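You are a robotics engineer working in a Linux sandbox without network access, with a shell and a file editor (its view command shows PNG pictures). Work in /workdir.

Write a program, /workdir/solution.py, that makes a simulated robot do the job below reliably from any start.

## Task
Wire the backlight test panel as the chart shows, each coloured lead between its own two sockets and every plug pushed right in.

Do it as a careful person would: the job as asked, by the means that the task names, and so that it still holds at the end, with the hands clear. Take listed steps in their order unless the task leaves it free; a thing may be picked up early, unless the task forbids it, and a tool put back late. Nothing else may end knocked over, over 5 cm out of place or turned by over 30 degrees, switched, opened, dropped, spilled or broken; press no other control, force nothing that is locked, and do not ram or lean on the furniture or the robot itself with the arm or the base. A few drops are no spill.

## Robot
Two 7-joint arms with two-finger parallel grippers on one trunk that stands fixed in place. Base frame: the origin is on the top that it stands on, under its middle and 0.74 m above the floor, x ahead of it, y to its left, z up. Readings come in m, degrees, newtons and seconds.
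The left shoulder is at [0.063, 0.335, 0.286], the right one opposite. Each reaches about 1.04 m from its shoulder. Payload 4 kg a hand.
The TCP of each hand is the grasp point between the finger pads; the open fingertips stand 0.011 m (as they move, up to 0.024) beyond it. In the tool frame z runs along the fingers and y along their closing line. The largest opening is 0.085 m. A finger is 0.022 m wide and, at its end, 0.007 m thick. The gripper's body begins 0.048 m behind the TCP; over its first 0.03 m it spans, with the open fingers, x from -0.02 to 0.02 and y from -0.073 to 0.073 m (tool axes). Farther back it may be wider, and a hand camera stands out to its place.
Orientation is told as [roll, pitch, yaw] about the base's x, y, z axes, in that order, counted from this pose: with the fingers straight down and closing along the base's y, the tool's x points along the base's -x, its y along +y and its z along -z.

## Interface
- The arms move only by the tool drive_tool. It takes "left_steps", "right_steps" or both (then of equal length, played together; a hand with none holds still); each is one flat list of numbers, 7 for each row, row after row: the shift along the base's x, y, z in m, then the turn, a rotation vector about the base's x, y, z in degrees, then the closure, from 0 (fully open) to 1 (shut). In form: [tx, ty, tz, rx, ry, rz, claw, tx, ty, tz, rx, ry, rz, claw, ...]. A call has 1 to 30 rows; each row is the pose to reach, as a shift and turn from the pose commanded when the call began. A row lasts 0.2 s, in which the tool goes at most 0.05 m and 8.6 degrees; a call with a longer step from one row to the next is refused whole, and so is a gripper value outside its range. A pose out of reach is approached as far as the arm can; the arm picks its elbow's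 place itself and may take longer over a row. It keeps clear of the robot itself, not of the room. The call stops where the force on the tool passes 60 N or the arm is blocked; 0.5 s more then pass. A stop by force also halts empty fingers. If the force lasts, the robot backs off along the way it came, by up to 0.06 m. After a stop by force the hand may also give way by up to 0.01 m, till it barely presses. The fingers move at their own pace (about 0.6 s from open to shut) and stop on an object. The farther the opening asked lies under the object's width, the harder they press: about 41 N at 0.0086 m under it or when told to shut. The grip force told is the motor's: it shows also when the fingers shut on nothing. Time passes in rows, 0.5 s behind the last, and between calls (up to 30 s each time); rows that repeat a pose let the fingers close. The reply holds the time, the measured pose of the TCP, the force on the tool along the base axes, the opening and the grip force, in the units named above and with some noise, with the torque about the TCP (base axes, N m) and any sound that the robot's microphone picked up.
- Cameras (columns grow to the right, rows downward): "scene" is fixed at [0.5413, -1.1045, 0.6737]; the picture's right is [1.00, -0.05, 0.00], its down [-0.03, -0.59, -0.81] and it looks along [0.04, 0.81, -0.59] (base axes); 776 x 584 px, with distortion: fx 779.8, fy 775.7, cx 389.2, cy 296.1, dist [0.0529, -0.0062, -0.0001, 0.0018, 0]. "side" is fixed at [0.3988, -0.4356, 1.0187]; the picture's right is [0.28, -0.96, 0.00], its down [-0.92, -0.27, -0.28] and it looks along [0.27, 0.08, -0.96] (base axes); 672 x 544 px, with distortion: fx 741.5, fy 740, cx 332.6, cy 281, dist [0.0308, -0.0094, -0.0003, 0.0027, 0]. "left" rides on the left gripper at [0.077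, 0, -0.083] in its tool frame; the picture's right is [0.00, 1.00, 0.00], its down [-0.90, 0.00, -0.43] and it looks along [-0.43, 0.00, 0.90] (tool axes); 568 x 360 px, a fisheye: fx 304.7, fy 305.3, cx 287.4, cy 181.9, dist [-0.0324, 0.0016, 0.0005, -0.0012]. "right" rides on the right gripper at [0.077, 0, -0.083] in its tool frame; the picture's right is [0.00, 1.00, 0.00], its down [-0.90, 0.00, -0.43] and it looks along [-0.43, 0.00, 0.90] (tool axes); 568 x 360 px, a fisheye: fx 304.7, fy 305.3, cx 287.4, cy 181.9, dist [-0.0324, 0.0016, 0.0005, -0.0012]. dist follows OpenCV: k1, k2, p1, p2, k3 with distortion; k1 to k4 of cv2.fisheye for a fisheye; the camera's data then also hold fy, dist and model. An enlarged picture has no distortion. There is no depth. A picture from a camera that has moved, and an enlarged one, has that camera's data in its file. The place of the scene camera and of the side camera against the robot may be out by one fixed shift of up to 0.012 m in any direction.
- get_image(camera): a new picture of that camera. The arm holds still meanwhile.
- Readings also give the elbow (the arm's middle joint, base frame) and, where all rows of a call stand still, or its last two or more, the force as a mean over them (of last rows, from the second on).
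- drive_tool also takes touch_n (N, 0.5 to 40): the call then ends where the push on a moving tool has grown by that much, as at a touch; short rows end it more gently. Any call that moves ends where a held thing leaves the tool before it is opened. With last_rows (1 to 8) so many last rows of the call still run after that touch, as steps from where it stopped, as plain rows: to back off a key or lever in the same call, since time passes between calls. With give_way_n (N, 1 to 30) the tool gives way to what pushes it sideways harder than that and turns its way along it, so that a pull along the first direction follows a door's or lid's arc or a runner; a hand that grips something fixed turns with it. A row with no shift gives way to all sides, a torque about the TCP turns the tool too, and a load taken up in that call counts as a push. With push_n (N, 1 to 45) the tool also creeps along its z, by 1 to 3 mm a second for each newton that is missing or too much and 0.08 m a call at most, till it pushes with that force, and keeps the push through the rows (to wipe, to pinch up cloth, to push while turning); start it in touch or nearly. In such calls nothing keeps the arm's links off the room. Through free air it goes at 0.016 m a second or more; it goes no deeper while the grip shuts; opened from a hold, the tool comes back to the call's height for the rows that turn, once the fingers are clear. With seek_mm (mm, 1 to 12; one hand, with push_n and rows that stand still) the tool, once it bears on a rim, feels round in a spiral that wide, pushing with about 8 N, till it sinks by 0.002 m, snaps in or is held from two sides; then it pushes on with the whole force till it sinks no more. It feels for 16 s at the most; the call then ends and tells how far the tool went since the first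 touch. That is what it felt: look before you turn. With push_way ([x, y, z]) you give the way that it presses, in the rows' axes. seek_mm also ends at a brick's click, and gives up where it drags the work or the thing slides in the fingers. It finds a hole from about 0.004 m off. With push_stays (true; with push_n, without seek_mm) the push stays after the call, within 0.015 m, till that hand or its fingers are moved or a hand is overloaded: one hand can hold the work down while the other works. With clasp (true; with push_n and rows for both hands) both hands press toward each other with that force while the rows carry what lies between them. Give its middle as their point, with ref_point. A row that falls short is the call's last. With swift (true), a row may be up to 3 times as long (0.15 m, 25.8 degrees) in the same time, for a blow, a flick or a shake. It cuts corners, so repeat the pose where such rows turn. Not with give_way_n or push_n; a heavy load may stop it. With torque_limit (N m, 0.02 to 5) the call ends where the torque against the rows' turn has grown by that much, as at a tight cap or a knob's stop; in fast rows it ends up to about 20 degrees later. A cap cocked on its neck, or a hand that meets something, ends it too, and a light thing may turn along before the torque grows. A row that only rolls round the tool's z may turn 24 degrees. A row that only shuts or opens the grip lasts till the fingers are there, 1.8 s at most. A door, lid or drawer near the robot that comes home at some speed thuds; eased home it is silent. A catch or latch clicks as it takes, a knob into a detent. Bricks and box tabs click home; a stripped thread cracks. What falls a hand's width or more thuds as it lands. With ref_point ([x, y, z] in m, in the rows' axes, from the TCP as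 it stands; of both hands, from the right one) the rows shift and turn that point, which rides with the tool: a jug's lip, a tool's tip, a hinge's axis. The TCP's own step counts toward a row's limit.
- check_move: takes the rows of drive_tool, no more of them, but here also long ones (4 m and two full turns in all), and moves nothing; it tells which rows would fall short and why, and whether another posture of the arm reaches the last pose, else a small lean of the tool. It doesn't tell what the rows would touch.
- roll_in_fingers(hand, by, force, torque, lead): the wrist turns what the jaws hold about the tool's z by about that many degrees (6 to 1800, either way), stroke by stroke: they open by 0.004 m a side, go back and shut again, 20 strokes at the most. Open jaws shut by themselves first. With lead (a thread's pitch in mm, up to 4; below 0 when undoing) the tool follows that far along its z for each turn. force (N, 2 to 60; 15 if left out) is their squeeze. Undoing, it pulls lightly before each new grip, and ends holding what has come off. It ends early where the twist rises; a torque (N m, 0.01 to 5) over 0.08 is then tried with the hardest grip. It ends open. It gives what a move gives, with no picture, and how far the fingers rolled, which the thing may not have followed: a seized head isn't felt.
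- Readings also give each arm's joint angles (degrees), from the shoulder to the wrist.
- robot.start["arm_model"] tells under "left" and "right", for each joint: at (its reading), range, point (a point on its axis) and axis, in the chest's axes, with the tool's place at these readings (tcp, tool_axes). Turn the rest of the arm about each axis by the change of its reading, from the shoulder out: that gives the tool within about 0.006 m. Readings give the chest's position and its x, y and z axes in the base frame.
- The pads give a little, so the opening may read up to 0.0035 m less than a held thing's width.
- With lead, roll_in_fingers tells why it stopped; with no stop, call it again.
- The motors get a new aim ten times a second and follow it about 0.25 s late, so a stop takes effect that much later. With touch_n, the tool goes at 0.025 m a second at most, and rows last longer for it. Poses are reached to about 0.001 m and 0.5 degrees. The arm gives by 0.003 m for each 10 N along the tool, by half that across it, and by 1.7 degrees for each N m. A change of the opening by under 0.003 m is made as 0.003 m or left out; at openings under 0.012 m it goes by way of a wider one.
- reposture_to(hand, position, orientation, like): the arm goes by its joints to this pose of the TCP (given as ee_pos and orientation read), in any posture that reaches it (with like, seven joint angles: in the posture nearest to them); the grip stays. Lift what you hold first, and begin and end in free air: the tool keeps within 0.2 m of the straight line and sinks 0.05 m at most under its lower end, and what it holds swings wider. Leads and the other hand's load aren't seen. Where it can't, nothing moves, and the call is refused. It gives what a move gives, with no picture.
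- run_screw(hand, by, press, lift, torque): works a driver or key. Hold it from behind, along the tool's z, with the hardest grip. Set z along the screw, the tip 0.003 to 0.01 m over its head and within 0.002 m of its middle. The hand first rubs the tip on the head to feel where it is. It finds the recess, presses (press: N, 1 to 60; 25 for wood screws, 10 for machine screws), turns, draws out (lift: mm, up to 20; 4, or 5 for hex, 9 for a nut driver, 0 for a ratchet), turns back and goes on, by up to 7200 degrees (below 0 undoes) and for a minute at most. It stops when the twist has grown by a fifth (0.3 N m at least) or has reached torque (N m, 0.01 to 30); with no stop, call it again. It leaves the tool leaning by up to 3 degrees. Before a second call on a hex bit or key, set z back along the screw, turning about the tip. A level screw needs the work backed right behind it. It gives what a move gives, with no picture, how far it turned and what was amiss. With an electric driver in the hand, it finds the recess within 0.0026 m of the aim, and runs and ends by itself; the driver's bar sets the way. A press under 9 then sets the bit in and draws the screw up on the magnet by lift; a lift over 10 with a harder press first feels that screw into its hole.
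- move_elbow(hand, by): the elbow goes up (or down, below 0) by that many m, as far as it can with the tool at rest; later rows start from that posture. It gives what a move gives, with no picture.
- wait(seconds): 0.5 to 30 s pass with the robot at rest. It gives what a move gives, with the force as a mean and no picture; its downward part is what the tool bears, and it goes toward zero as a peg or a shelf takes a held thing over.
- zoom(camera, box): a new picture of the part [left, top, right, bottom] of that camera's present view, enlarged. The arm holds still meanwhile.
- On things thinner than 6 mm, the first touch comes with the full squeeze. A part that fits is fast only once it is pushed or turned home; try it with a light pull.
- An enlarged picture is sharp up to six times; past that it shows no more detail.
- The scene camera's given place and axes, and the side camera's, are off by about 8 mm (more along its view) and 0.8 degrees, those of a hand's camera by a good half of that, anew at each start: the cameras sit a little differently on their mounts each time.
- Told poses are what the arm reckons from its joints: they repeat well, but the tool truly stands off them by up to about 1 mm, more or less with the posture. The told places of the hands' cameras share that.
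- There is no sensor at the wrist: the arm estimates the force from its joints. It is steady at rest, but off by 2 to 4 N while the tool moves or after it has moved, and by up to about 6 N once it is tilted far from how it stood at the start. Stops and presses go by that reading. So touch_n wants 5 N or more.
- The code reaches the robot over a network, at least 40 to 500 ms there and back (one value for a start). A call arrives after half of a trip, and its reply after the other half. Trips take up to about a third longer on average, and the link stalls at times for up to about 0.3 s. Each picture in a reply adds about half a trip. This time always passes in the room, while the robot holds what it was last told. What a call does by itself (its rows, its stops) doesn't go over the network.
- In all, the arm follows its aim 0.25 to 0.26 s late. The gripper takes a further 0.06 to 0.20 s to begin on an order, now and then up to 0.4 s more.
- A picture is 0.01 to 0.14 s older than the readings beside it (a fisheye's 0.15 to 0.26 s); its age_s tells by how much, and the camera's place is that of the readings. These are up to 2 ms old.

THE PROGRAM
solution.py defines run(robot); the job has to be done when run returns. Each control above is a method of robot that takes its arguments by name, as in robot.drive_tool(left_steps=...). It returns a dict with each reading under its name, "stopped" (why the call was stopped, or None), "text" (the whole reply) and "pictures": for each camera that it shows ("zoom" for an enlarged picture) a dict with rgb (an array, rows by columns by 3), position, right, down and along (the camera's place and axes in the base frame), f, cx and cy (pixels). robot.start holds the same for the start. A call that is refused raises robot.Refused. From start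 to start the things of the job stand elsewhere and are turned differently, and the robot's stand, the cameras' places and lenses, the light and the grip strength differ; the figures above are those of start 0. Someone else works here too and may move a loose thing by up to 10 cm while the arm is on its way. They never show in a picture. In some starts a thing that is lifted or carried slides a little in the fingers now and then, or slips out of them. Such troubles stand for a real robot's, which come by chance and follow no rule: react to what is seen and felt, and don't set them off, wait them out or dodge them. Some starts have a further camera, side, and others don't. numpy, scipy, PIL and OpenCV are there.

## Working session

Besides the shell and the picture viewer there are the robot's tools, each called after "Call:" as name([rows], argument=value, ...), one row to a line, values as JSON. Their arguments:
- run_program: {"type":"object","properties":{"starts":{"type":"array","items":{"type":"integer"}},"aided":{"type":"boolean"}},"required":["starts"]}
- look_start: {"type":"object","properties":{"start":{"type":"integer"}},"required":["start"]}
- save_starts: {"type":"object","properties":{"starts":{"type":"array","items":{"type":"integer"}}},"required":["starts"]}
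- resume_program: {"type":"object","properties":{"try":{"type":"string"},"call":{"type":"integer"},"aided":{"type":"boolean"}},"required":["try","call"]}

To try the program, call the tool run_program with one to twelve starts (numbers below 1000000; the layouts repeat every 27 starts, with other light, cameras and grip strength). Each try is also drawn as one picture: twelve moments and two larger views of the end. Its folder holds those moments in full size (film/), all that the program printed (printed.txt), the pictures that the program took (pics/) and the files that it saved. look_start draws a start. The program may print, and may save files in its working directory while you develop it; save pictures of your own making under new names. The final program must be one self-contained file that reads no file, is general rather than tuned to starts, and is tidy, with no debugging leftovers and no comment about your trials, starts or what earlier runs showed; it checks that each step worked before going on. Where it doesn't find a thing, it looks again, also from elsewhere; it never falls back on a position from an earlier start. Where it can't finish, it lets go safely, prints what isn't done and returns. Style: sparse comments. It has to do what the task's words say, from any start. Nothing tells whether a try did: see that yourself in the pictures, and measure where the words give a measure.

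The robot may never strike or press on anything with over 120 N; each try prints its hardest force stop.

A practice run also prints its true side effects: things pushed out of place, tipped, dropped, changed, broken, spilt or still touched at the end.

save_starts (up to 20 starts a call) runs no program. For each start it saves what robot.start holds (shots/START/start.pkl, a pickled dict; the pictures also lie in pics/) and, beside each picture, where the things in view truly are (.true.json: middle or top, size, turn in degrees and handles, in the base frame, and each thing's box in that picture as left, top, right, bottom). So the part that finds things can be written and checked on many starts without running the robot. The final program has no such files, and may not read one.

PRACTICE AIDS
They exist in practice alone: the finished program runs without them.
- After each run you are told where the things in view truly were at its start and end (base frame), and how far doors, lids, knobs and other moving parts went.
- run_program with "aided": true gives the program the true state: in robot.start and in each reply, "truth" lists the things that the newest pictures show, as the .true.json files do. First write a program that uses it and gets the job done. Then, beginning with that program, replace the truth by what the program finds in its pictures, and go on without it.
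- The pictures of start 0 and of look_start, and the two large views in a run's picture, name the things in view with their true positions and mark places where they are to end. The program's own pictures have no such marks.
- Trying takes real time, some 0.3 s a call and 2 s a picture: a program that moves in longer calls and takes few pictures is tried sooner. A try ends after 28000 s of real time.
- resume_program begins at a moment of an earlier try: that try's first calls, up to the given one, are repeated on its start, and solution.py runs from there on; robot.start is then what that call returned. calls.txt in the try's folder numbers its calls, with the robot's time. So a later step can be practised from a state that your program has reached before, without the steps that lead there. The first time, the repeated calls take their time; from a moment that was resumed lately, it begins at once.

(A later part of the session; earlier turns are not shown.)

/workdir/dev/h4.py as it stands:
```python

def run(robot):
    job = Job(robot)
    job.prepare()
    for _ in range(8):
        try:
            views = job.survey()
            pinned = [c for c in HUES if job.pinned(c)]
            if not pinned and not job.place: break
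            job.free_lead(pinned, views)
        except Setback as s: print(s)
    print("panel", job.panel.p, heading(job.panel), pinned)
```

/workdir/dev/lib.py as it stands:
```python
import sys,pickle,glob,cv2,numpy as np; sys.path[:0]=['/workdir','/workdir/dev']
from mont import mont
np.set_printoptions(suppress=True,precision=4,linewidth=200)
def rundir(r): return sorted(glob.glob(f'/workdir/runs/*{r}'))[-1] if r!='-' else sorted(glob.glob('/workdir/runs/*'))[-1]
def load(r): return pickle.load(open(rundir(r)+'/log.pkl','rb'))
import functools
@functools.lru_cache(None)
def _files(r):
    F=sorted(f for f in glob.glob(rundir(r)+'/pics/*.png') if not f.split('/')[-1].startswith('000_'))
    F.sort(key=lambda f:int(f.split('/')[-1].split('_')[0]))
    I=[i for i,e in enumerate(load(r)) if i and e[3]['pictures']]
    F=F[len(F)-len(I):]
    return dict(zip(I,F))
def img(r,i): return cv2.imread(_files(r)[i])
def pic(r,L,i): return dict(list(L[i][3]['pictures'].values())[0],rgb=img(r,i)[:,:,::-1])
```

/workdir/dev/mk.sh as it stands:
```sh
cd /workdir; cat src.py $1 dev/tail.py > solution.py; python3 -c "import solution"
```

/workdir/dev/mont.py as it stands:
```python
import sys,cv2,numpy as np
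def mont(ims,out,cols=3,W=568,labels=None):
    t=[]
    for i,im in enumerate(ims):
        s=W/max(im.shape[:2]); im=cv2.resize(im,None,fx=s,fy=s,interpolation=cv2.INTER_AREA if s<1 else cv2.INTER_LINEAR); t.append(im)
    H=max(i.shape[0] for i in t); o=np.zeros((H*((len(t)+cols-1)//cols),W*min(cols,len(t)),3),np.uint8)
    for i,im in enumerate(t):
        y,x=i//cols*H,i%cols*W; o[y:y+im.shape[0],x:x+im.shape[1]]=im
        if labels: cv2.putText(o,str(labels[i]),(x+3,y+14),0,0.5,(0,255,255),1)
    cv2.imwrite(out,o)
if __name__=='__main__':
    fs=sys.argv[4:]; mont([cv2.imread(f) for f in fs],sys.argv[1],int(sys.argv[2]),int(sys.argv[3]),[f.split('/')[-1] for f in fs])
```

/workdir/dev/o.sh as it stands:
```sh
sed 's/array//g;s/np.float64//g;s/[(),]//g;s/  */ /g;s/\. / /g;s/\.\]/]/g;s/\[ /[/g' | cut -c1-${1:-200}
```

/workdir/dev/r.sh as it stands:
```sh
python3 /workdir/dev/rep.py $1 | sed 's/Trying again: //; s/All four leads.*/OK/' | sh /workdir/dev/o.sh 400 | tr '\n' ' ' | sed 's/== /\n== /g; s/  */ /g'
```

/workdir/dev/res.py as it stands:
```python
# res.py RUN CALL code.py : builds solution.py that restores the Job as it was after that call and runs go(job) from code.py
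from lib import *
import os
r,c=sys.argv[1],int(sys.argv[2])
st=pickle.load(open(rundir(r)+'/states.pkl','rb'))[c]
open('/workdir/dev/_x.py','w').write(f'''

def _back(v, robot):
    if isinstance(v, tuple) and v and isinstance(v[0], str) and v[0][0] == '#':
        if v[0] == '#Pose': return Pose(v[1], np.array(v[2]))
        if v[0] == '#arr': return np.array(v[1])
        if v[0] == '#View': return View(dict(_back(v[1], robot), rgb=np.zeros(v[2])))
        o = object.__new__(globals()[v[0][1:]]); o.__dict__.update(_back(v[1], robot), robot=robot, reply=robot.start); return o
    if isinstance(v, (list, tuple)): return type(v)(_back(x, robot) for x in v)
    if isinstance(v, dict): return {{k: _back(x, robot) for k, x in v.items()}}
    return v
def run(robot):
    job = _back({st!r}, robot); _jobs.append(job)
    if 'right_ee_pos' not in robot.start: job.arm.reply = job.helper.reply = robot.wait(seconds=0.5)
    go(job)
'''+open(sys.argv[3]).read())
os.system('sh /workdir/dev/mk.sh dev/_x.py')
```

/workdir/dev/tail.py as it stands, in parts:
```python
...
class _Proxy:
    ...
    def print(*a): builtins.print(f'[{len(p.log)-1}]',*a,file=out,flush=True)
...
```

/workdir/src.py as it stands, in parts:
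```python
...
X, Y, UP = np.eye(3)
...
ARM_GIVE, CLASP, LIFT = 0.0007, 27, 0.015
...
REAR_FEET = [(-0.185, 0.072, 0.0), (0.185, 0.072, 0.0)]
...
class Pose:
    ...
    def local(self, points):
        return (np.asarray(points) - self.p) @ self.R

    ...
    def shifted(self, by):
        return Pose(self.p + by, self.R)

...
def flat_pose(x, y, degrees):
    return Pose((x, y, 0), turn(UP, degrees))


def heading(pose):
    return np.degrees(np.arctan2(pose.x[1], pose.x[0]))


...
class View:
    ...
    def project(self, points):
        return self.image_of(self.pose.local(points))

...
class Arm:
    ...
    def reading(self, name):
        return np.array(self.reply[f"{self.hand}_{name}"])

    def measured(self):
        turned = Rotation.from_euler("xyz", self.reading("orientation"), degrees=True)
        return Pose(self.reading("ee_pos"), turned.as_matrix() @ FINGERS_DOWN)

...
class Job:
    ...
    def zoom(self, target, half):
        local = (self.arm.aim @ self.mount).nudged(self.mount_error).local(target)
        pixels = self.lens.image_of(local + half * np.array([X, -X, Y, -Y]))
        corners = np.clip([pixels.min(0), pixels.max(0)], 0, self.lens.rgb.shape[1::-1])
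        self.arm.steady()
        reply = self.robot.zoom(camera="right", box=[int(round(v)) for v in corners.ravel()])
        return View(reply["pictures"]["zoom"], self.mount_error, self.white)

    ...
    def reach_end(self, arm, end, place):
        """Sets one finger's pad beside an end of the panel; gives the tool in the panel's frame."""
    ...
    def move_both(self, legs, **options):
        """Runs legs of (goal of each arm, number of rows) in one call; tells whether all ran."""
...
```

Call:
run_program(starts=[159,141,142,168,186,169], aided=true)

```text
start 159: the program ran to its end; ended at 375 s after 214 calls; force stops 0; side effects: none; picture: runs/039_start159/film.png
truly, at the start (base frame, m): red patch lead middle [0.501, -0.333, 0.004]; red banana plug middle [0.388, -0.195, 0.006], turned -165.0 degrees; red banana plug middle [0.611, -0.474, 0.006], turned 80.0 degrees; yellow patch lead middle [0.765, -0.389, 0.003]; yellow banana plug middle [0.607, -0.305, 0.006], turned -179.0 degrees; yellow banana plug middle [0.923, -0.472, 0.006], turned 154.0 degrees; green patch lead middle [0.644, -0.487, 0.005]; green banana plug middle [0.477, -0.476, 0.006], turned 45.0 degrees; green banana plug middle [0.802, -0.565, 0.006], turned -145.0 degrees; blue patch lead middle [0.547, -0.386, 0.003]; blue banana plug middle [0.387, -0.307, 0.006], turned 168.0 degrees; blue banana plug middle [0.707, -0.465, 0.006], turned 165.0 degrees
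truly, at the end (base frame, m): red patch lead middle [0.501, -0.333, 0.004]; red banana plug middle [0.388, -0.195, 0.006], turned -165.0 degrees; red banana plug middle [0.611, -0.474, 0.006], turned 83.0 degrees; yellow patch lead middle [0.72, -0.429, 0.003]; yellow banana plug middle [0.587, -0.333, 0.009], turned 163.0 degrees; yellow banana plug middle [0.768, -0.578, 0.007], turned -57.0 degrees; green patch lead middle [0.644, -0.487, 0.006]; green banana plug middle [0.477, -0.476, 0.006], turned 45.0 degrees; green banana plug middle [0.802, -0.565, 0.006], turned -178.0 degrees; blue patch lead middle [0.546, -0.386, 0.003]; blue banana plug middle [0.387, -0.307, 0.006], turned 166.0 degrees; blue banana plug middle [0.694, -0.481, 0.006], turned 173.0 degrees; backlight test panel middle [0.673, -0.315, 0.028], turned -57.0 degrees; green lithium cell middle [0.906, -0.654, 0.038], turned -70.0 degrees; green lithium cell middle [0.937, -0.623, 0.038], turned -33.0 degrees; green lithium cell middle [0.931, -0.68, 0.038], turned -46.0 degrees

start 141: the program ran to its end; ended at 380 s after 270 calls; force stops 0; side effects: none; picture: runs/039_start141/film.png
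truly, at the start (base frame, m): red patch lead middle [0.722, -0.446, 0.003]; red banana plug middle [0.582, -0.336, 0.006], turned 109.0 degrees; red banana plug middle [0.862, -0.557, 0.006], turned 121.0 degrees; yellow patch lead middle [0.603, -0.234, 0.003]; yellow banana plug middle [0.517, -0.077, 0.006], turned 119.0 degrees; yellow banana plug middle [0.69, -0.39, 0.006], turned 111.0 degrees; green patch lead middle [0.529, -0.382, 0.003]; green banana plug middle [0.419, -0.241, 0.006], turned 90.0 degrees; green banana plug middle [0.639, -0.522, 0.006], turned 83.0 degrees; blue patch lead middle [0.605, -0.432, 0.003]; blue banana plug middle [0.484, -0.3, 0.006], turned -148.0 degrees; blue banana plug middle [0.728, -0.561, 0.006], turned 145.0 degrees
truly, at the end (base frame, m): red patch lead middle [0.72, -0.45, 0.003]; red banana plug middle [0.582, -0.336, 0.006], turned 101.0 degrees; red banana plug middle [0.862, -0.557, 0.006], turned 143.0 degrees; yellow patch lead middle [0.578, -0.263, 0.005]; yellow banana plug middle [0.433, -0.243, 0.019], turned 18.0 degrees; yellow banana plug middle [0.677, -0.391, 0.006], turned -175.0 degrees; green patch lead middle [0.529, -0.382, 0.003]; green banana plug middle [0.42, -0.24, 0.006], turned 44.0 degrees; green banana plug middle [0.639, -0.522, 0.006], turned 61.0 degrees; blue patch lead middle [0.605, -0.432, 0.003]; blue banana plug middle [0.484, -0.3, 0.006], turned 53.0 degrees; blue banana plug middle [0.728, -0.561, 0.006], turned 145.0 degrees; backlight test panel middle [0.695, -0.307, 0.03], turned -44.0 degrees; wiring chart middle [0.835, -0.147, 0.133], turned -46.0 degrees

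start 142: the program ran to its end; ended at 149 s after 107 calls; force stops 0; side effects: none; picture: runs/039_start142/film.png
truly, at the start (base frame, m): red patch lead middle [0.595, -0.433, 0.003]; red banana plug middle [0.463, -0.312, 0.006], turned 123.0 degrees; red banana plug middle [0.726, -0.554, 0.006], turned 129.0 degrees; yellow patch lead middle [0.741, -0.381, 0.002]; yellow banana plug middle [0.584, -0.295, 0.006], turned 129.0 degrees; yellow banana plug middle [0.897, -0.467, 0.007], turned 152.0 degrees; green patch lead middle [0.5, -0.433, 0.003]; green banana plug middle [0.376, -0.304, 0.006], turned 120.0 degrees; green banana plug middle [0.624, -0.561, 0.006], turned 116.0 degrees; blue patch lead middle [0.565, -0.306, 0.003]; blue banana plug middle [0.438, -0.182, 0.006], turned 159.0 degrees; blue banana plug middle [0.692, -0.431, 0.006], turned 169.0 degrees
truly, at the end (base frame, m): red patch lead middle [0.595, -0.433, 0.003]; red banana plug middle [0.463, -0.312, 0.006], turned 123.0 degrees; red banana plug middle [0.726, -0.554, 0.006], turned 129.0 degrees; yellow patch lead middle [0.719, -0.4, 0.003]; yellow banana plug middle [0.583, -0.294, 0.006], turned 80.0 degrees; yellow banana plug middle [0.783, -0.546, 0.007], turned -62.0 degrees; green patch lead middle [0.5, -0.433, 0.003]; green banana plug middle [0.376, -0.304, 0.006], turned 120.0 degrees; green banana plug middle [0.624, -0.561, 0.006], turned 116.0 degrees; blue patch lead middle [0.565, -0.306, 0.003]; blue banana plug middle [0.438, -0.182, 0.006], turned 159.0 degrees; blue banana plug middle [0.692, -0.431, 0.006], turned 169.0 degrees; backlight test panel middle [0.719, -0.273, 0.028], turned -45.0 degrees; wiring chart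 middle [0.837, -0.153, 0.133], turned -45.0 degrees

start 168: the program ran to its end; ended at 156 s after 107 calls; force stops 0; side effects: none; picture: runs/039_start168/film.png
truly, at the start (base frame, m): red patch lead middle [0.722, -0.446, 0.003]; red banana plug middle [0.582, -0.336, 0.006], turned 109.0 degrees; red banana plug middle [0.862, -0.557, 0.006], turned 121.0 degrees; yellow patch lead middle [0.603, -0.234, 0.003]; yellow banana plug middle [0.517, -0.077, 0.006], turned 119.0 degrees; yellow banana plug middle [0.69, -0.39, 0.006], turned 111.0 degrees; green patch lead middle [0.529, -0.382, 0.003]; green banana plug middle [0.419, -0.241, 0.006], turned 90.0 degrees; green banana plug middle [0.639, -0.522, 0.006], turned 83.0 degrees; blue patch lead middle [0.605, -0.432, 0.003]; blue banana plug middle [0.484, -0.3, 0.006], turned -148.0 degrees; blue banana plug middle [0.728, -0.561, 0.006], turned 145.0 degrees
truly, at the end (base frame, m): red patch lead middle [0.722, -0.447, 0.003]; red banana plug middle [0.582, -0.336, 0.006], turned 67.0 degrees; red banana plug middle [0.862, -0.557, 0.006], turned 93.0 degrees; yellow patch lead middle [0.564, -0.277, 0.005]; yellow banana plug middle [0.413, -0.26, 0.016], turned 38.0 degrees; yellow banana plug middle [0.689, -0.394, 0.006], turned -148.0 degrees; green patch lead middle [0.529, -0.382, 0.003]; green banana plug middle [0.419, -0.241, 0.006], turned 54.0 degrees; green banana plug middle [0.639, -0.522, 0.006], turned 76.0 degrees; blue patch lead middle [0.605, -0.432, 0.003]; blue banana plug middle [0.484, -0.3, 0.006], turned 88.0 degrees; blue banana plug middle [0.728, -0.561, 0.006], turned 145.0 degrees; backlight test panel middle [0.714, -0.28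, 0.028], turned -48.0 degrees

start 186: the program ran to its end; ended at 301 s after 164 calls; force stops 0; side effects: none; picture: runs/039_start186/film.png
truly, at the start (base frame, m): red patch lead middle [0.501, -0.333, 0.004]; red banana plug middle [0.388, -0.195, 0.006], turned -165.0 degrees; red banana plug middle [0.611, -0.474, 0.006], turned 80.0 degrees; yellow patch lead middle [0.765, -0.389, 0.003]; yellow banana plug middle [0.607, -0.305, 0.006], turned -179.0 degrees; yellow banana plug middle [0.923, -0.472, 0.006], turned 154.0 degrees; green patch lead middle [0.644, -0.487, 0.005]; green banana plug middle [0.477, -0.476, 0.006], turned 45.0 degrees; green banana plug middle [0.802, -0.565, 0.006], turned -145.0 degrees; blue patch lead middle [0.547, -0.386, 0.003]; blue banana plug middle [0.387, -0.307, 0.006], turned 168.0 degrees; blue banana plug middle [0.707, -0.465, 0.006], turned 165.0 degrees
truly, at the end (base frame, m): red patch lead middle [0.501, -0.333, 0.004]; red banana plug middle [0.388, -0.195, 0.006], turned -165.0 degrees; red banana plug middle [0.611, -0.474, 0.006], turned 80.0 degrees; yellow patch lead middle [0.712, -0.431, 0.004]; yellow banana plug middle [0.602, -0.298, 0.006], turned 113.0 degrees; yellow banana plug middle [0.753, -0.586, 0.007], turned -78.0 degrees; green patch lead middle [0.648, -0.484, 0.006]; green banana plug middle [0.477, -0.476, 0.006], turned 45.0 degrees; green banana plug middle [0.805, -0.563, 0.006], turned 156.0 degrees; blue patch lead middle [0.547, -0.386, 0.003]; blue banana plug middle [0.387, -0.307, 0.006], turned 168.0 degrees; blue banana plug middle [0.707, -0.465, 0.006], turned 165.0 degrees; backlight test panel middle [0.711, -0.273, 0.028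], turned -45.0 degrees

start 169: the program ran to its end; ended at 139 s after 107 calls; force stops 0; side effects: none; picture: runs/039_start169/film.png
truly, at the start (base frame, m): red patch lead middle [0.595, -0.433, 0.003]; red banana plug middle [0.463, -0.312, 0.006], turned 123.0 degrees; red banana plug middle [0.726, -0.554, 0.006], turned 129.0 degrees; yellow patch lead middle [0.741, -0.381, 0.002]; yellow banana plug middle [0.584, -0.295, 0.006], turned 129.0 degrees; yellow banana plug middle [0.897, -0.467, 0.007], turned 152.0 degrees; green patch lead middle [0.5, -0.433, 0.003]; green banana plug middle [0.376, -0.304, 0.006], turned 120.0 degrees; green banana plug middle [0.624, -0.561, 0.006], turned 116.0 degrees; blue patch lead middle [0.565, -0.306, 0.003]; blue banana plug middle [0.438, -0.182, 0.006], turned 159.0 degrees; blue banana plug middle [0.692, -0.431, 0.006], turned 169.0 degrees
truly, at the end (base frame, m): red patch lead middle [0.595, -0.433, 0.003]; red banana plug middle [0.463, -0.312, 0.006], turned 123.0 degrees; red banana plug middle [0.726, -0.554, 0.006], turned 129.0 degrees; yellow patch lead middle [0.719, -0.401, 0.003]; yellow banana plug middle [0.583, -0.294, 0.006], turned -178.0 degrees; yellow banana plug middle [0.783, -0.548, 0.007], turned -65.0 degrees; green patch lead middle [0.5, -0.433, 0.003]; green banana plug middle [0.376, -0.304, 0.006], turned 120.0 degrees; green banana plug middle [0.624, -0.561, 0.006], turned 116.0 degrees; blue patch lead middle [0.565, -0.306, 0.003]; blue banana plug middle [0.438, -0.182, 0.006], turned 159.0 degrees; blue banana plug middle [0.692, -0.431, 0.006], turned 169.0 degrees; backlight test panel middle [0.717, -0.273, 0.028], turned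 -45.0 degrees; wiring chart middle [0.837, -0.153, 0.133], turned -45.0 degrees
```

```bash
cd /workdir/dev && sh r.sh 039
```

```text
== 039_start141 [44] free 0.0 ['yellow'] [61] turn 87 87 [63] turn 87 0 [64] draw [6.6991 7.4413 -3.6 ] None [79] free 0.061 ['yellow'] [88] both [-158 -70 63] [-14 1 1] [166 -19 54] [20 4 -5] None [89] both [-157 -70 62] [-29 1 4] [166 -20 54] [25 3 -3] None [90] both [-158 -68 68] [-24 2 -12] [165 -21 61] [30 2 -11] None [91] both [-168 -2 73] [-33 2 10] [158 -12 58] [21 -6 5] None [92] both [-170 -1 66] [-2 1 -0] [159 -8 52] [10 2 -2] None [103] free 0.005 ['yellow'] [120] turn -4 -4 [121] turn -4 0 [122] draw [6.3535 7.9027 -5.2 ] None [137] free 0.052 ['yellow'] [145] both [-157 -61 63] [-14 1 2] [168 -25 55] [20 6 -5] None [146] both [-155 -61 61] [-28 0 6] [169 -26 55] [24 0 -1] None [147] both [-157 -58 63] [1 0 -3] [167 -30 63] [6 3 -3] stopped in row 16 left hand: [152] the hands got no hold of the panel [157] free 0.05 ['yellow'] [165] both [-160 -60 62] [-14 0 2] [166 -33 56] [19 5 -3] None [166] both [-158 -60 61] [-28 -0 4] [166 -34 56] [26 2 -2] None [167] both [-160 -59 62] [-21 1 -7] [165 -37 64] [31 0 -10] None [168] both [-172 -12 58] [2 1 -4] [152 -13 61] [6 2 -1] stopped in row 30 left hand: [185] free 0.021 ['yellow'] [202] turn -13 -13 [203] turn -13 0 [204] draw [5.0988 6.906 -4.7 ] None [219] free 0.051 ['yellow'] [227] both [-167 -62 62] [-15 1 2] [160 -37 55] [20 5 -3] None [228] both [-166 -61 60] [-28 0 4] [160 -40 55] [25 2 -2] None [229] both [-167 -61 62] [-19 3 -9] [158 -42 62] [30 1 -11] None [230] both [-158 -7 62] [-31 1 8] [125 -2 69] [12 1 16] None [247] free 0.026 ['yellow'] [264] turn -4 -4 [265] turn -4 0 [266] draw [4.7518 7.5994 -3.9 ] None [270] panel [0.679 -0.3169 0 ] -47.04884107345816 ['yellow']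 
== 039_start142 [44] free 0.0 ['yellow'] [61] turn -87 -44 [63] turn -87 0 [64] draw [-6.9299 5.5151 -0.4 ] None [79] free 0.052 ['yellow'] [87] both [-182 -14 63] [-20 3 3] [142 -61 54] [14 3 -2] None [88] both [-181 -14 62] [-30 1 5] [142 -61 54] [25 6 -4] None [89] both [-181 -12 68] [-27 3 -9] [141 -62 62] [27 -1 -10] None [90] both [-167 -11 70] [-28 -7 4] [159 -9 56] [28 -4 2] None [91] both [-169 -9 66] [-8 2 1] [159 -4 55] [7 -4 3] None [102] free -0.0 [] [107] panel [0.6985 -0.2945 0 ] -45.07033111557479 [] 
== 039_start159 [44] free 0.0 ['yellow'] [61] turn -87 -43 [63] turn -87 0 [64] draw [-5.4365 7.2722 -4.3 ] None [79] free 0.055 ['yellow'] [87] both [-183 -15 62] [-20 -2 5] [142 -63 54] [14 5 -3] None [88] both [-181 -14 62] [-30 -1 6] [141 -64 54] [24 4 -2] None [89] both [-180 -16 63] [1 -1 -2] [142 -65 55] [-1 0 -0] stopped in row 16 right hand [94] the hands got no hold of the panel [99] free 0.061 ['yellow'] [107] both [-181 -17 62] [-19 -1 3] [142 -69 54] [15 5 -2] None [108] both [-180 -17 62] [-28 -1 4] [142 -69 54] [23 4 -3] None [109] both [-178 -19 63] [1 -1 -2] [144 -72 56] [-1 -0 0] stopped in row 16 right hand [114] the hands got no hold of the panel [119] free 0.067 ['yellow'] [127] both [-179 -19 61] [-19 -3 5] [144 -76 53] [15 6 -1] None [128] both [-178 -19 61] [-29 -1 4] [143 -75 53] [24 4 -3] None [129] both [-177 -21 62] [2 -2 -2] [145 -77 54] [-1 -0 0] stopped in row 16 right hand [134] the hands got no hold of the panel [139] free 0.072 ['yellow'] [147] both [-178 -21 61] [-18 -2 4] [144 -80 54] [15 4 -4] None [148] both [-177 -21 61] [-30 -2 5] [144 -80 53] [24 5 -2] None [149] both [-175 -23 60] [2 -2 -1] [145 -82 54] [-1 -1 -0] stopped in row 16 right hand [154] the hands got no hold of the panel [159] free 0.078 ['yellow'] [167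] both [-176 -23 62] [-20 -3 4] [145 -86 54] [14 4 -2] None [168] both [-175 -22 61] [-28 -1 4] [144 -87 54] [25 3 -3] None [169] both [-174 -24 62] [0 -2 -1] [145 -89 55] [-2 -0 1] stopped in row 16 right hand [174] the hands got no hold of the panel [179] free 0.084 ['yellow'] [187] both [-176 -25 62] [-21 -2 6] [145 -91 54] [14 6 -2] None [188] both [-175 -25 62] [-28 -1 4] [145 -92 54] [24 4 -3] None [189] both [-173 -27 63] [1 -3 1] [146 -95 55] [-2 0 0] stopped in row 16 right hand [194] the hands got no hold of the panel [199] free 0.09 ['yellow'] [207] both [-174 -27 62] [-19 -3 5] [146 -98 54] [15 4 -3] None [208] both [-173 -27 62] [-29 -2 5] [145 -99 53] [23 2 -2] None [209] both [-172 -29 64] [1 -2 -0] [146 -102 54] [-2 -1 0] stopped in row 16 right hand [214] the hands got no hold of the panel [214] panel [0.6504 -0.3272 0 ] -56.43755090662175 ['yellow'] 
== 039_start168 [44] free 0.0 ['yellow'] [61] turn 87 87 [63] turn 87 0 [64] draw [6.3445 7.0885 -5.8 ] None [79] free 0.066 ['yellow'] [88] both [-157 -75 63] [-15 1 5] [165 -22 54] [18 3 -8] None [89] both [-157 -74 62] [-29 1 4] [165 -24 53] [24 0 -3] None [90] both [-156 -73 68] [-28 -1 -10] [165 -23 59] [27 4 -10] None [91] both [-163 4 67] [3 1 -0] [161 -20 55] [2 -1 -3] stopped in row 30 right hand [102] free 0.01 [] [107] panel [0.6906 -0.3 0 ] -48.15160935173791 [] 
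== 039_start169 [44] free 0.0 ['yellow'] [61] turn -87 -44 [63] turn -87 0 [64] draw [-6.9944 5.17 -5 ] None [79] free 0.053 ['yellow'] [87] both [-182 -15 62] [-21 -2 5] [142 -62 54] [14 3 -3] None [88] both [-182 -15 62] [-28 -1 4] [141 -62 54] [24 5 -5] None [89] both [-182 -13 67] [-26 2 -11] [140 -64 61] [28 0 -11] None [90] both [-169 -14 75] [-30 -7 7] [157 -9 58] [25 -5 3] None [91] both [-171 -9 65] [-8 -2 0] [158 -2 54] [4 1 -0] None [102] free 0.001 [] [107] panel [0.6952 -0.2944 0 ] -44.914936097359295 [] 
== 039_start186 [44] free 0.0 ['yellow'] [61] turn -87 -43 [63] turn -87 0 [64] draw [-5.783 11.1466 -1.9 ] None [79] free 0.055 ['yellow'] [87] both [-183 -15 63] [-21 -2 8] [142 -63 54] [13 4 -2] None [88] both [-182 -15 62] [-29 -1 4] [141 -63 54] [24 4 -3] None [89] both [-183 -14 72] [-27 3 -8] [140 -64 63] [28 -1 -9] None [90] both [-169 -16 74] [-30 -10 10] [157 -9 61] [24 -5 8] None [91] both [-171 -10 66] [-9 -1 3] [159 -2 54] [5 -2 3] None [102] free 0.002 ['yellow'] [119] turn -32 0 [120] turn -32 0 [121] draw [-7.5083 12.1275 -0.6 ] None [136] free 0.05 ['yellow'] [144] both [-177 -20 62] [-22 -2 5] [148 -59 54] [12 3 -0] None [145] both [-177 -20 61] [-28 1 5] [148 -60 54] [25 6 -4] None [146] both [-177 -18 69] [-28 1 -8] [147 -60 62] [26 -2 -9] None [147] both [-170 -12 76] [-33 -8 13] [157 -6 61] [22 -5 9] None [148] both [-171 -8 66] [-11 -1 3] [158 -1 53] [5 -0 3] None [159] free 0.001 [] [164] panel [0.6887 -0.295 0 ] -44.6814479252661 [] 
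```

```bash
cd /workdir/dev
cat > h5.py <<'E'
def go(job):
    job.arm.still = job.helper.still = True
    self = job
    sc=View(job.robot.get_image(camera='scene')['pictures']['scene'])
    c=sc.project(self.place((END*0.19,-0.03,0.02)))
    def leg(panel, count=16, lift=0.0):
        return {arm: panel @ tools[arm].shifted(eased[arm] + lift * UP) for arm in ends}, count
    def step(*legs, **k):
        ran = self.move_both(legs, **k)
        q=job.robot.zoom(camera='scene',box=[int(v) for v in (c[0]-70,c[1]-55,c[0]+70,c[1]+45)])
        T=[(t['centre'][2],t['tilt'],t['yaw']) for t in job.robot.get_image(camera='scene')['truth'] if 'panel' in str(t.get('name'))]
        print(*[((1000 * self.place.local(a.measured().p)).round(), 'lag', (1000*(a.aim.p-a.measured().p)@self.panel.R).round(), 'F', (self.panel.R.T @ a.reading("contact_force")).round()) for a in ends], str(self.arm.reply["stopped"])[:30],T)
        return ran
    here, there = self.panel, self.place.shifted(0.006 * self.place.y)
    ends, tools = {self.helper: -1, self.arm: 1}, {}
    for arm, end in ends.items():
        tools[arm] = self.reach_end(arm, end, there)
        print((1000*tools[arm].p).round(), tools[arm].z, arm.reading('joint angles'), (self.panel.R.T @ arm.reading("contact_force")).round())
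    eased = {arm: -0.012*end*X for arm,end in ends.items()}
    for _ in range(3):
        step(leg(here,6))
        for arm, end in ends.items():
            eased[arm] += ARM_GIVE * (here.R.T @ arm.reading("contact_force") - end * F * X)
    for lift in (0.008,0.016,0.020):
        step(leg(here, 4, lift))
    there = there.shifted(min(here(REAR_FEET) - there(REAR_FEET), key=np.linalg.norm))
    for t in (0.1,0.2,0.3,0.45,0.6,1):
        P=flat_pose(*(here.p+t*(there.p-here.p))[:2], heading(here)+t*(heading(there)-heading(here)))
        if not step(leg(P, 4, lift)): break
E
(echo F=24; echo END=-1; cat h5.py) > h_.py; python3 res.py 031_start114 64 /workdir/dev/h_.py
```

```text
(no output)
```

Call:
resume_program(try="031_start114", call=64, aided=true)

```text
start 114: the program ran to its end; ended at 121 s after 45 calls; force stops 0; side effects: tl panel is still touched; picture: runs/040_start114/film.png
truly, at the start (base frame, m): red patch lead middle [0.722, -0.446, 0.003]; red banana plug middle [0.582, -0.336, 0.006], turned 109.0 degrees; red banana plug middle [0.862, -0.557, 0.006], turned 121.0 degrees; yellow patch lead middle [0.603, -0.234, 0.003]; yellow banana plug middle [0.517, -0.077, 0.006], turned 119.0 degrees; yellow banana plug middle [0.69, -0.39, 0.006], turned 111.0 degrees; green patch lead middle [0.529, -0.382, 0.003]; green banana plug middle [0.419, -0.241, 0.006], turned 90.0 degrees; green banana plug middle [0.639, -0.522, 0.006], turned 83.0 degrees; blue patch lead middle [0.605, -0.432, 0.003]; blue banana plug middle [0.484, -0.3, 0.006], turned -148.0 degrees; blue banana plug middle [0.728, -0.561, 0.006], turned 145.0 degrees
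truly, at the end (base frame, m): red patch lead middle [0.722, -0.446, 0.003]; red banana plug middle [0.582, -0.336, 0.006], turned 126.0 degrees; red banana plug middle [0.862, -0.557, 0.006], turned 133.0 degrees; yellow patch lead middle [0.57, -0.253, 0.004]; yellow banana plug middle [0.431, -0.232, 0.018], turned 37.0 degrees; yellow banana plug middle [0.685, -0.383, 0.006], turned 137.0 degrees; green patch lead middle [0.529, -0.382, 0.003]; green banana plug middle [0.42, -0.241, 0.006], turned -112.0 degrees; green banana plug middle [0.639, -0.522, 0.006], turned 74.0 degrees; blue patch lead middle [0.605, -0.432, 0.003]; blue banana plug middle [0.484, -0.3, 0.006], turned 54.0 degrees; blue banana plug middle [0.728, -0.561, 0.006], turned 145.0 degrees; backlight test panel middle [0.687, -0.278, 0.03], turned -42.0 degrees; wiring chart middle [0.835, -0.147, 0.133], turned -46.0 degrees; green lithium cell middle [0.937, -0.623, 0.038], turned -33.0 degrees; green lithium cell middle [0.906, -0.654, 0.038], turned -70.0 degrees
```

```bash
cd /workdir && cat runs/040*/out.txt | sh dev/o.sh 200; python3 dev/mont.py out/a.jpg 3 400 $(ls runs/040*/pics/*zoom.png | tail -9)
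```

```text
[6] [-172 -13 65] [0.7071 0.2418 -0.6645] [88.4 64 45.2 86.6 -0.5 7.8 -120.7] [1 -1 1]
[9] [158 -12 53] [-0.0872 0.8796 -0.4677] [-43.8 94.3 -74.3 37 15 64 71.5] [-1 -2 -1]
[12] [-158 -70 62] 'lag' [11 -1 3] 'F' [-21 -0 6] [165 -22 54] 'lag' [-11 4 -1] 'F' [18 3 -5] None [0.028 0 -36.0]
[15] [-158 -69 62] 'lag' [12 -1 7] 'F' [-23 -0 2] [165 -22 53] 'lag' [-15 6 -4] 'F' [22 4 -2] None [0.028 0 -36.0]
[18] [-158 -69 63] 'lag' [13 -1 8] 'F' [-24 -0 0] [165 -21 53] 'lag' [-17 9 -5] 'F' [22 1 -1] None [0.028 0 -36.0]
[21] [-159 -69 65] 'lag' [14 -1 14] 'F' [-23 -0 -6] [165 -22 54] 'lag' [-17 10 1] 'F' [26 1 -9] None [0.028 0 -37.0]
[24] [-159 -68 72] 'lag' [14 -3 14] 'F' [-24 2 -7] [164 -22 61] 'lag' [-17 10 2] 'F' [25 -0 -11] None [0.032 4 -37.0]
[27] [-159 -67 76] 'lag' [15 -4 15] 'F' [-25 2 -7] [164 -22 64] 'lag' [-17 10 3] 'F' [26 -0 -11] None [0.033 5 -37.0]
[30] [-160 -67 78] 'lag' [14 1 13] 'F' [-23 -1 -6] [164 -22 65] 'lag' [-18 10 2] 'F' [24 -1 -10] None [0.034 6 -37.0]
[33] [-163 -62 78] 'lag' [15 2 12] 'F' [-26 -3 -5] [162 -23 65] 'lag' [-17 12 2] 'F' [22 -3 -8] None [0.032 4 -38.0]
[36] [-165 -57 78] 'lag' [15 1 13] 'F' [-24 -3 -5] [160 -22 65] 'lag' [-17 11 2] 'F' [23 -4 -9] None [0.03 2 -39.0]
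[39] [-167 -49 79] 'lag' [15 2 12] 'F' [-24 -2 -4] [159 -21 67] 'lag' [-17 12 0] 'F' [20 -6 -7] None [0.03 2 -40.0]
[42] [-170 -41 80] 'lag' [15 2 11] 'F' [-27 -4 -3] [157 -20 68] 'lag' [-17 11 -1] 'F' [20 -6 -5] None [0.03 2 -41.0]
[45] [-162 -16 91] 'lag' [-0 -0 -0] 'F' [-1 -2 1] [145 -15 69] 'lag' [-11 8 -2] 'F' [13 -6 -3] None [0.03 1 -42.0]
```

View /workdir/out/a.jpg

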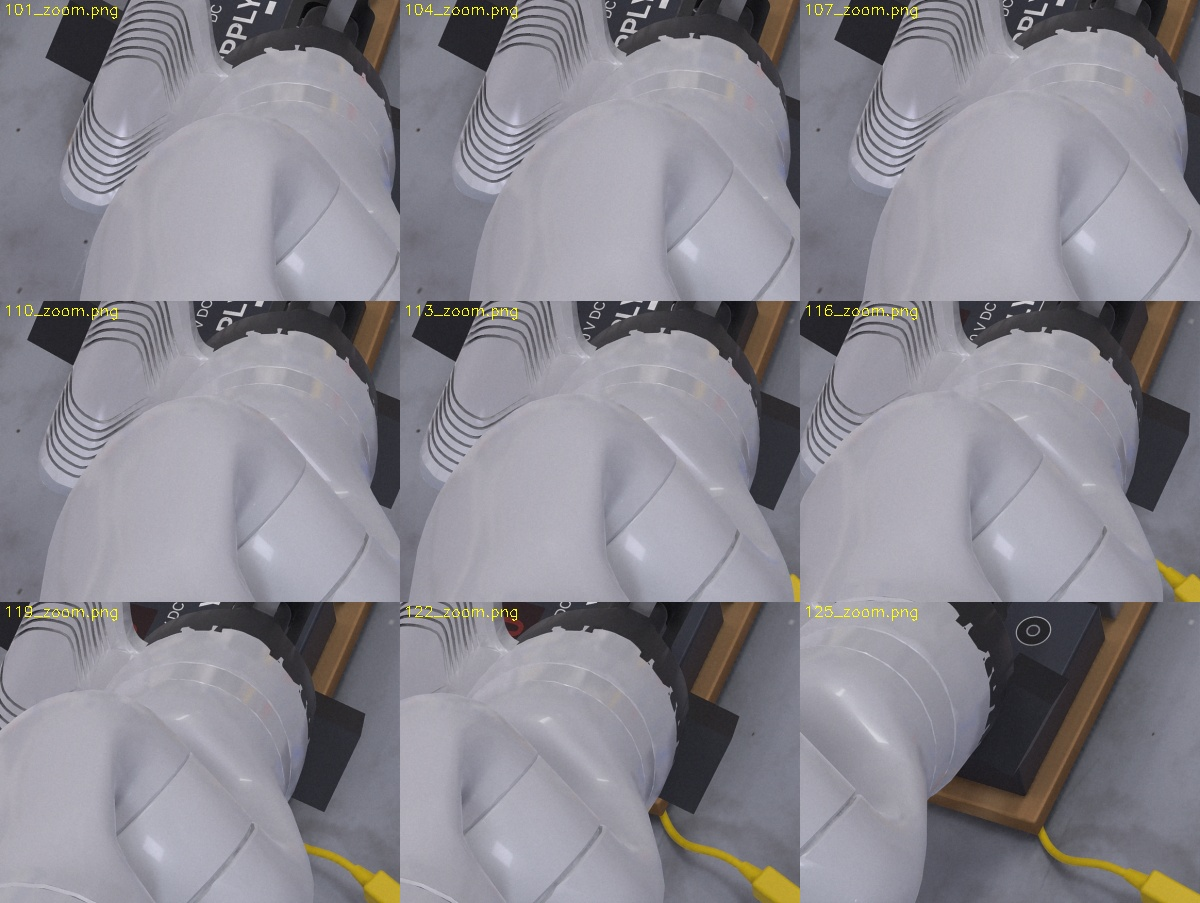

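```bash
cd /workdir/dev && sed -i '/q=job.robot.zoom/d' h5.py && (echo F=34; echo END=-1; cat h5.py) > h_.py; python3 res.py 039_start141 79 /workdir/dev/h_.py
```

```text
(no output)
```

Call:
resume_program(try="039_start141", call=79, aided=true)

```text
start 141: the program ran to its end; ended at 122 s after 33 calls; force stops 0; side effects: tl panel is still touched; picture: runs/041_start141/film.png
truly, at the start (base frame, m): red patch lead middle [0.722, -0.446, 0.003]; red banana plug middle [0.582, -0.336, 0.006], turned 109.0 degrees; red banana plug middle [0.862, -0.557, 0.006], turned 121.0 degrees; yellow patch lead middle [0.603, -0.234, 0.003]; yellow banana plug middle [0.517, -0.077, 0.006], turned 119.0 degrees; yellow banana plug middle [0.69, -0.39, 0.006], turned 111.0 degrees; green patch lead middle [0.529, -0.382, 0.003]; green banana plug middle [0.419, -0.241, 0.006], turned 90.0 degrees; green banana plug middle [0.639, -0.522, 0.006], turned 83.0 degrees; blue patch lead middle [0.605, -0.432, 0.003]; blue banana plug middle [0.484, -0.3, 0.006], turned -148.0 degrees; blue banana plug middle [0.728, -0.561, 0.006], turned 145.0 degrees
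truly, at the end (base frame, m): red patch lead middle [0.722, -0.446, 0.003]; red banana plug middle [0.582, -0.336, 0.006], turned 126.0 degrees; red banana plug middle [0.862, -0.557, 0.006], turned 133.0 degrees; yellow patch lead middle [0.573, -0.268, 0.004]; yellow banana plug middle [0.42, -0.241, 0.018], turned 37.0 degrees; yellow banana plug middle [0.692, -0.391, 0.006], turned -175.0 degrees; green patch lead middle [0.529, -0.382, 0.003]; green banana plug middle [0.42, -0.241, 0.006], turned 30.0 degrees; green banana plug middle [0.639, -0.522, 0.006], turned 75.0 degrees; blue patch lead middle [0.605, -0.432, 0.003]; blue banana plug middle [0.484, -0.3, 0.006], turned 63.0 degrees; blue banana plug middle [0.728, -0.561, 0.006], turned 145.0 degrees; backlight test panel middle [0.701, -0.274, 0.028], turned -45.0 degrees; green lithium cell middle [0.937, -0.623, 0.038], turned -33.0 degrees; wiring chart middle [0.835, -0.147, 0.133], turned -46.0 degrees; green lithium cell middle [0.906, -0.654, 0.038], turned -70.0 degrees
```

```bash
cd /workdir && cat runs/041*/out.txt | sh dev/o.sh 200; cd dev; (echo F=32; echo END=1; cat h5.py) > h_.py; python3 res.py 039_start159 79 /workdir/dev/h_.py
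```

```text
[6] [-172 -13 65] [0.7071 0.2418 -0.6645] [88.7 64 45.3 87 0.5 7.4 -121.8] [2 -0 -3]
[9] [158 -12 53] [-0.0872 0.8796 -0.4677] [-43.1 91 -63 37.7 2 63 76.2] [5 1 -1]
[11] [-157 -69 63] 'lag' [10 -1 3] 'F' [-18 1 1] [166 -20 54] 'lag' [-12 3 -1] 'F' [23 4 -6] None [0.028 0 -36.0]
[13] [-156 -68 61] 'lag' [20 -0 5] 'F' [-35 0 7] [166 -21 53] 'lag' [-19 7 -4] 'F' [32 4 -5] None [0.028 0 -37.0]
[15] [-156 -68 62] 'lag' [19 -0 9] 'F' [-32 -0 -0] [166 -21 53] 'lag' [-21 10 -7] 'F' [31 1 -1] None [0.029 0 -37.0]
[17] [-156 -68 62] 'lag' [21 -1 17] 'F' [-29 -2 -10] [166 -21 53] 'lag' [-23 10 -1] 'F' [31 1 -8] None [0.028 0 -37.0]
[19] [-157 -66 68] 'lag' [21 -3 19] 'F' [-28 0 -10] [165 -19 60] 'lag' [-23 9 1] 'F' [32 4 -11] None [0.032 4 -37.0]
[21] [-157 -65 72] 'lag' [21 -4 19] 'F' [-28 1 -10] [165 -20 63] 'lag' [-23 9 1] 'F' [32 2 -10] None [0.033 5 -37.0]
[23] [-158 -63 74] 'lag' [21 -1 17] 'F' [-29 -1 -11] [164 -20 64] 'lag' [-23 10 1] 'F' [32 2 -9] None [0.034 5 -37.0]
[25] [-160 -58 74] 'lag' [21 -1 17] 'F' [-30 -2 -10] [163 -21 64] 'lag' [-23 11 1] 'F' [32 0 -11] None [0.033 5 -38.0]
[27] [-163 -52 74] 'lag' [22 -1 17] 'F' [-29 -1 -9] [161 -21 64] 'lag' [-22 12 1] 'F' [32 0 -10] None [0.032 4 -39.0]
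[29] [-166 -43 74] 'lag' [22 -3 17] 'F' [-28 -1 -9] [158 -21 64] 'lag' [-21 13 1] 'F' [32 -2 -9] None [0.031 3 -41.0]
[31] [-169 -35 74] 'lag' [22 -3 17] 'F' [-27 -1 -8] [156 -21 64] 'lag' [-20 14 1] 'F' [29 -4 -8] None [0.03 1 -42.0]
[33] [-174 -12 74] 'lag' [21 -5 16] 'F' [-26 -0 -6] [151 -18 65] 'lag' [-21 14 0] 'F' [29 -5 -8] None [0.028 0 -45.0]
```

Call:
resume_program(try="039_start159", call=79, aided=true)

```text
start 159: the program ran to its end; ended at 125 s after 22 calls; force stops 0; side effects: tl panel is still touched; picture: runs/042_start159/film.png
truly, at the start (base frame, m): red patch lead middle [0.501, -0.333, 0.004]; red banana plug middle [0.388, -0.195, 0.006], turned -165.0 degrees; red banana plug middle [0.611, -0.474, 0.006], turned 80.0 degrees; yellow patch lead middle [0.765, -0.389, 0.003]; yellow banana plug middle [0.607, -0.305, 0.006], turned -179.0 degrees; yellow banana plug middle [0.923, -0.472, 0.006], turned 154.0 degrees; green patch lead middle [0.644, -0.487, 0.005]; green banana plug middle [0.477, -0.476, 0.006], turned 45.0 degrees; green banana plug middle [0.802, -0.565, 0.006], turned -145.0 degrees; blue patch lead middle [0.547, -0.386, 0.003]; blue banana plug middle [0.387, -0.307, 0.006], turned 168.0 degrees; blue banana plug middle [0.707, -0.465, 0.006], turned 165.0 degrees
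truly, at the end (base frame, m): red patch lead middle [0.501, -0.333, 0.004]; red banana plug middle [0.388, -0.195, 0.006], turned -165.0 degrees; red banana plug middle [0.611, -0.474, 0.006], turned 80.0 degrees; yellow patch lead middle [0.724, -0.422, 0.003]; yellow banana plug middle [0.603, -0.304, 0.009], turned 146.0 degrees; yellow banana plug middle [0.767, -0.573, 0.007], turned -57.0 degrees; green patch lead middle [0.644, -0.487, 0.006]; green banana plug middle [0.477, -0.476, 0.006], turned 45.0 degrees; green banana plug middle [0.802, -0.565, 0.006], turned -156.0 degrees; blue patch lead middle [0.547, -0.386, 0.003]; blue banana plug middle [0.387, -0.307, 0.006], turned 168.0 degrees; blue banana plug middle [0.707, -0.465, 0.006], turned 165.0 degrees; backlight test panel middle [0.686, -0.29, 0.028], turned -53.0 degrees; green lithium cell middle [0.937, -0.623, 0.038], turned -33.0 degrees; green lithium cell middle [0.906, -0.654, 0.038], turned -70.0 degrees; wiring chart middle [0.837, -0.153, 0.133], turned -45.0 degrees
```

```bash
cd /workdir && cat runs/042*/out.txt | sh dev/o.sh 200
```

```text
[5] [-172 -13 65] [0.7071 0.2418 -0.6645] [42.4 52.4 -14.7 100.9 134.2 29.9 155.8] [2 -1 1]
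[8] [158 -12 53] [-0.0872 0.8796 -0.4677] [-52.4 76.8 -44 74.6 -37.8 32.5 98 ] [-1 0 1]
[10] [-182 -14 63] 'lag' [10 -1 2] 'F' [-18 -1 5] [142 -63 53] 'lag' [-12 2 -0] 'F' [13 6 -3] None [0.028 0 -53.0]
[12] [-181 -14 63] 'lag' [20 -2 6] 'F' [-35 -1 6] [141 -62 52] 'lag' [-24 5 -1] 'F' [25 6 -1] None [0.028 0 -53.0]
[14] [-182 -14 63] 'lag' [18 -3 10] 'F' [-28 -1 -1] [141 -61 52] 'lag' [-29 9 -2] 'F' [25 2 0] None [0.028 0 -53.0]
[16] [-182 -15 64] 'lag' [0 0 0] 'F' [2 -3 -1] [141 -60 52] 'lag' [0 0 0] 'F' [-1 1 1] stopped in row 4 right hand: [0.028 0 -53.0]
[18] [-182 -15 66] 'lag' [0 0 0] 'F' [0 -2 0] [141 -63 57] 'lag' [0 0 0] 'F' [-1 0 0] stopped in row 4 right hand: [0.028 0 -53.0]
[20] [-182 -15 67] 'lag' [0 0 0] 'F' [1 -3 -1] [141 -64 61] 'lag' [0 0 0] 'F' [-2 -0 1] stopped in row 4 right hand: [0.028 0 -53.0]
[22] [-180 -16 69] 'lag' [0 0 0] 'F' [1 -3 -1] [144 -60 63] 'lag' [0 0 0] 'F' [-1 1 -0] stopped in row 4 right hand: [0.028 0 -53.0]
```

```bash
cd /workdir/dev && python3 - <<'E'
s=open('h5.py').read()
s=s[:s.index('    for lift in (0.008')]+'''    there = there.shifted(min(here(REAR_FEET) - there(REAR_FEET), key=np.linalg.norm))
    P=lambda t: flat_pose(*(here.p+t*(there.p-here.p))[:2], heading(here)+t*(heading(there)-heading(here)))
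    step(leg(here,3,0.02))
    step(leg(here,15,0.02))
    step(leg(P(0.5),2,0.02))
    step(leg(P(0.5),15,0.02))
'''
open('h6.py','w').write(s)
E
(echo F=24; echo END=-1; cat h6.py) > h_.py; python3 res.py 039_start141 79 /workdir/dev/h_.py
```

```text
(no output)
```

Call:
resume_program(try="039_start141", call=79, aided=true)

```text
start 141: the program ran to its end; ended at 120 s after 23 calls; force stops 0; side effects: tl panel is still touched; picture: runs/043_start141/film.png
truly, at the start (base frame, m): red patch lead middle [0.722, -0.446, 0.003]; red banana plug middle [0.582, -0.336, 0.006], turned 109.0 degrees; red banana plug middle [0.862, -0.557, 0.006], turned 121.0 degrees; yellow patch lead middle [0.603, -0.234, 0.003]; yellow banana plug middle [0.517, -0.077, 0.006], turned 119.0 degrees; yellow banana plug middle [0.69, -0.39, 0.006], turned 111.0 degrees; green patch lead middle [0.529, -0.382, 0.003]; green banana plug middle [0.419, -0.241, 0.006], turned 90.0 degrees; green banana plug middle [0.639, -0.522, 0.006], turned 83.0 degrees; blue patch lead middle [0.605, -0.432, 0.003]; blue banana plug middle [0.484, -0.3, 0.006], turned -148.0 degrees; blue banana plug middle [0.728, -0.561, 0.006], turned 145.0 degrees
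truly, at the end (base frame, m): red patch lead middle [0.722, -0.446, 0.003]; red banana plug middle [0.582, -0.336, 0.006], turned 126.0 degrees; red banana plug middle [0.862, -0.557, 0.006], turned 133.0 degrees; yellow patch lead middle [0.576, -0.264, 0.004]; yellow banana plug middle [0.427, -0.237, 0.018], turned 25.0 degrees; yellow banana plug middle [0.692, -0.392, 0.007], turned 129.0 degrees; green patch lead middle [0.529, -0.382, 0.003]; green banana plug middle [0.42, -0.241, 0.006], turned 26.0 degrees; green banana plug middle [0.639, -0.522, 0.006], turned 75.0 degrees; blue patch lead middle [0.605, -0.432, 0.003]; blue banana plug middle [0.484, -0.3, 0.006], turned 63.0 degrees; blue banana plug middle [0.728, -0.561, 0.006], turned 145.0 degrees; backlight test panel middle [0.692, -0.295, 0.028], turned -39.0 degrees; wiring chart middle [0.835, -0.147, 0.133], turned -46.0 degrees; green lithium cell middle [0.937, -0.623, 0.038], turned -33.0 degrees; green lithium cell middle [0.906, -0.654, 0.038], turned -70.0 degrees
```

```bash
cd /workdir && cat runs/043*/out.txt | sh dev/o.sh 200
```

```text
[6] [-172 -13 65] [0.7071 0.2418 -0.6645] [88.6 64.1 45.3 86.8 0.4 7.5 -121.8] [1 -0 -3]
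[9] [158 -12 53] [-0.0872 0.8796 -0.4677] [-43 91.1 -62.9 37.3 1.8 63.5 76.2] [5 1 -1]
[11] [-157 -69 63] 'lag' [10 -1 3] 'F' [-18 1 2] [166 -21 54] 'lag' [-12 4 -1] 'F' [23 4 -6] None [0.028 0 -36.0]
[13] [-157 -69 62] 'lag' [13 0 5] 'F' [-25 1 2] [166 -21 53] 'lag' [-13 6 -4] 'F' [19 -1 -0] None [0.028 0 -36.0]
[15] [-157 -69 62] 'lag' [13 0 6] 'F' [-23 1 0] [166 -21 53] 'lag' [-16 6 -5] 'F' [27 3 -2] None [0.028 0 -37.0]
[17] [-158 -68 75] 'lag' [14 -1 14] 'F' [-21 0 -10] [166 -20 65] 'lag' [-14 8 2] 'F' [23 -1 -8] None [0.031 2 -37.0]
[19] [-158 -68 75] 'lag' [14 0 13] 'F' [-21 -0 -9] [166 -21 65] 'lag' [-13 8 2] 'F' [23 -2 -8] None [0.029 1 -37.0]
[21] [-154 -38 88] 'lag' [0 -1 0] 'F' [1 1 -3] [145 -11 70] 'lag' [-1 -1 -3] 'F' [4 2 2] None [0.028 0 -39.0]
[23] [-153 -39 88] 'lag' [-0 -1 0] 'F' [1 2 -3] [145 -11 70] 'lag' [-1 -1 -3] 'F' [4 2 2] None [0.028 0 -39.0]
```

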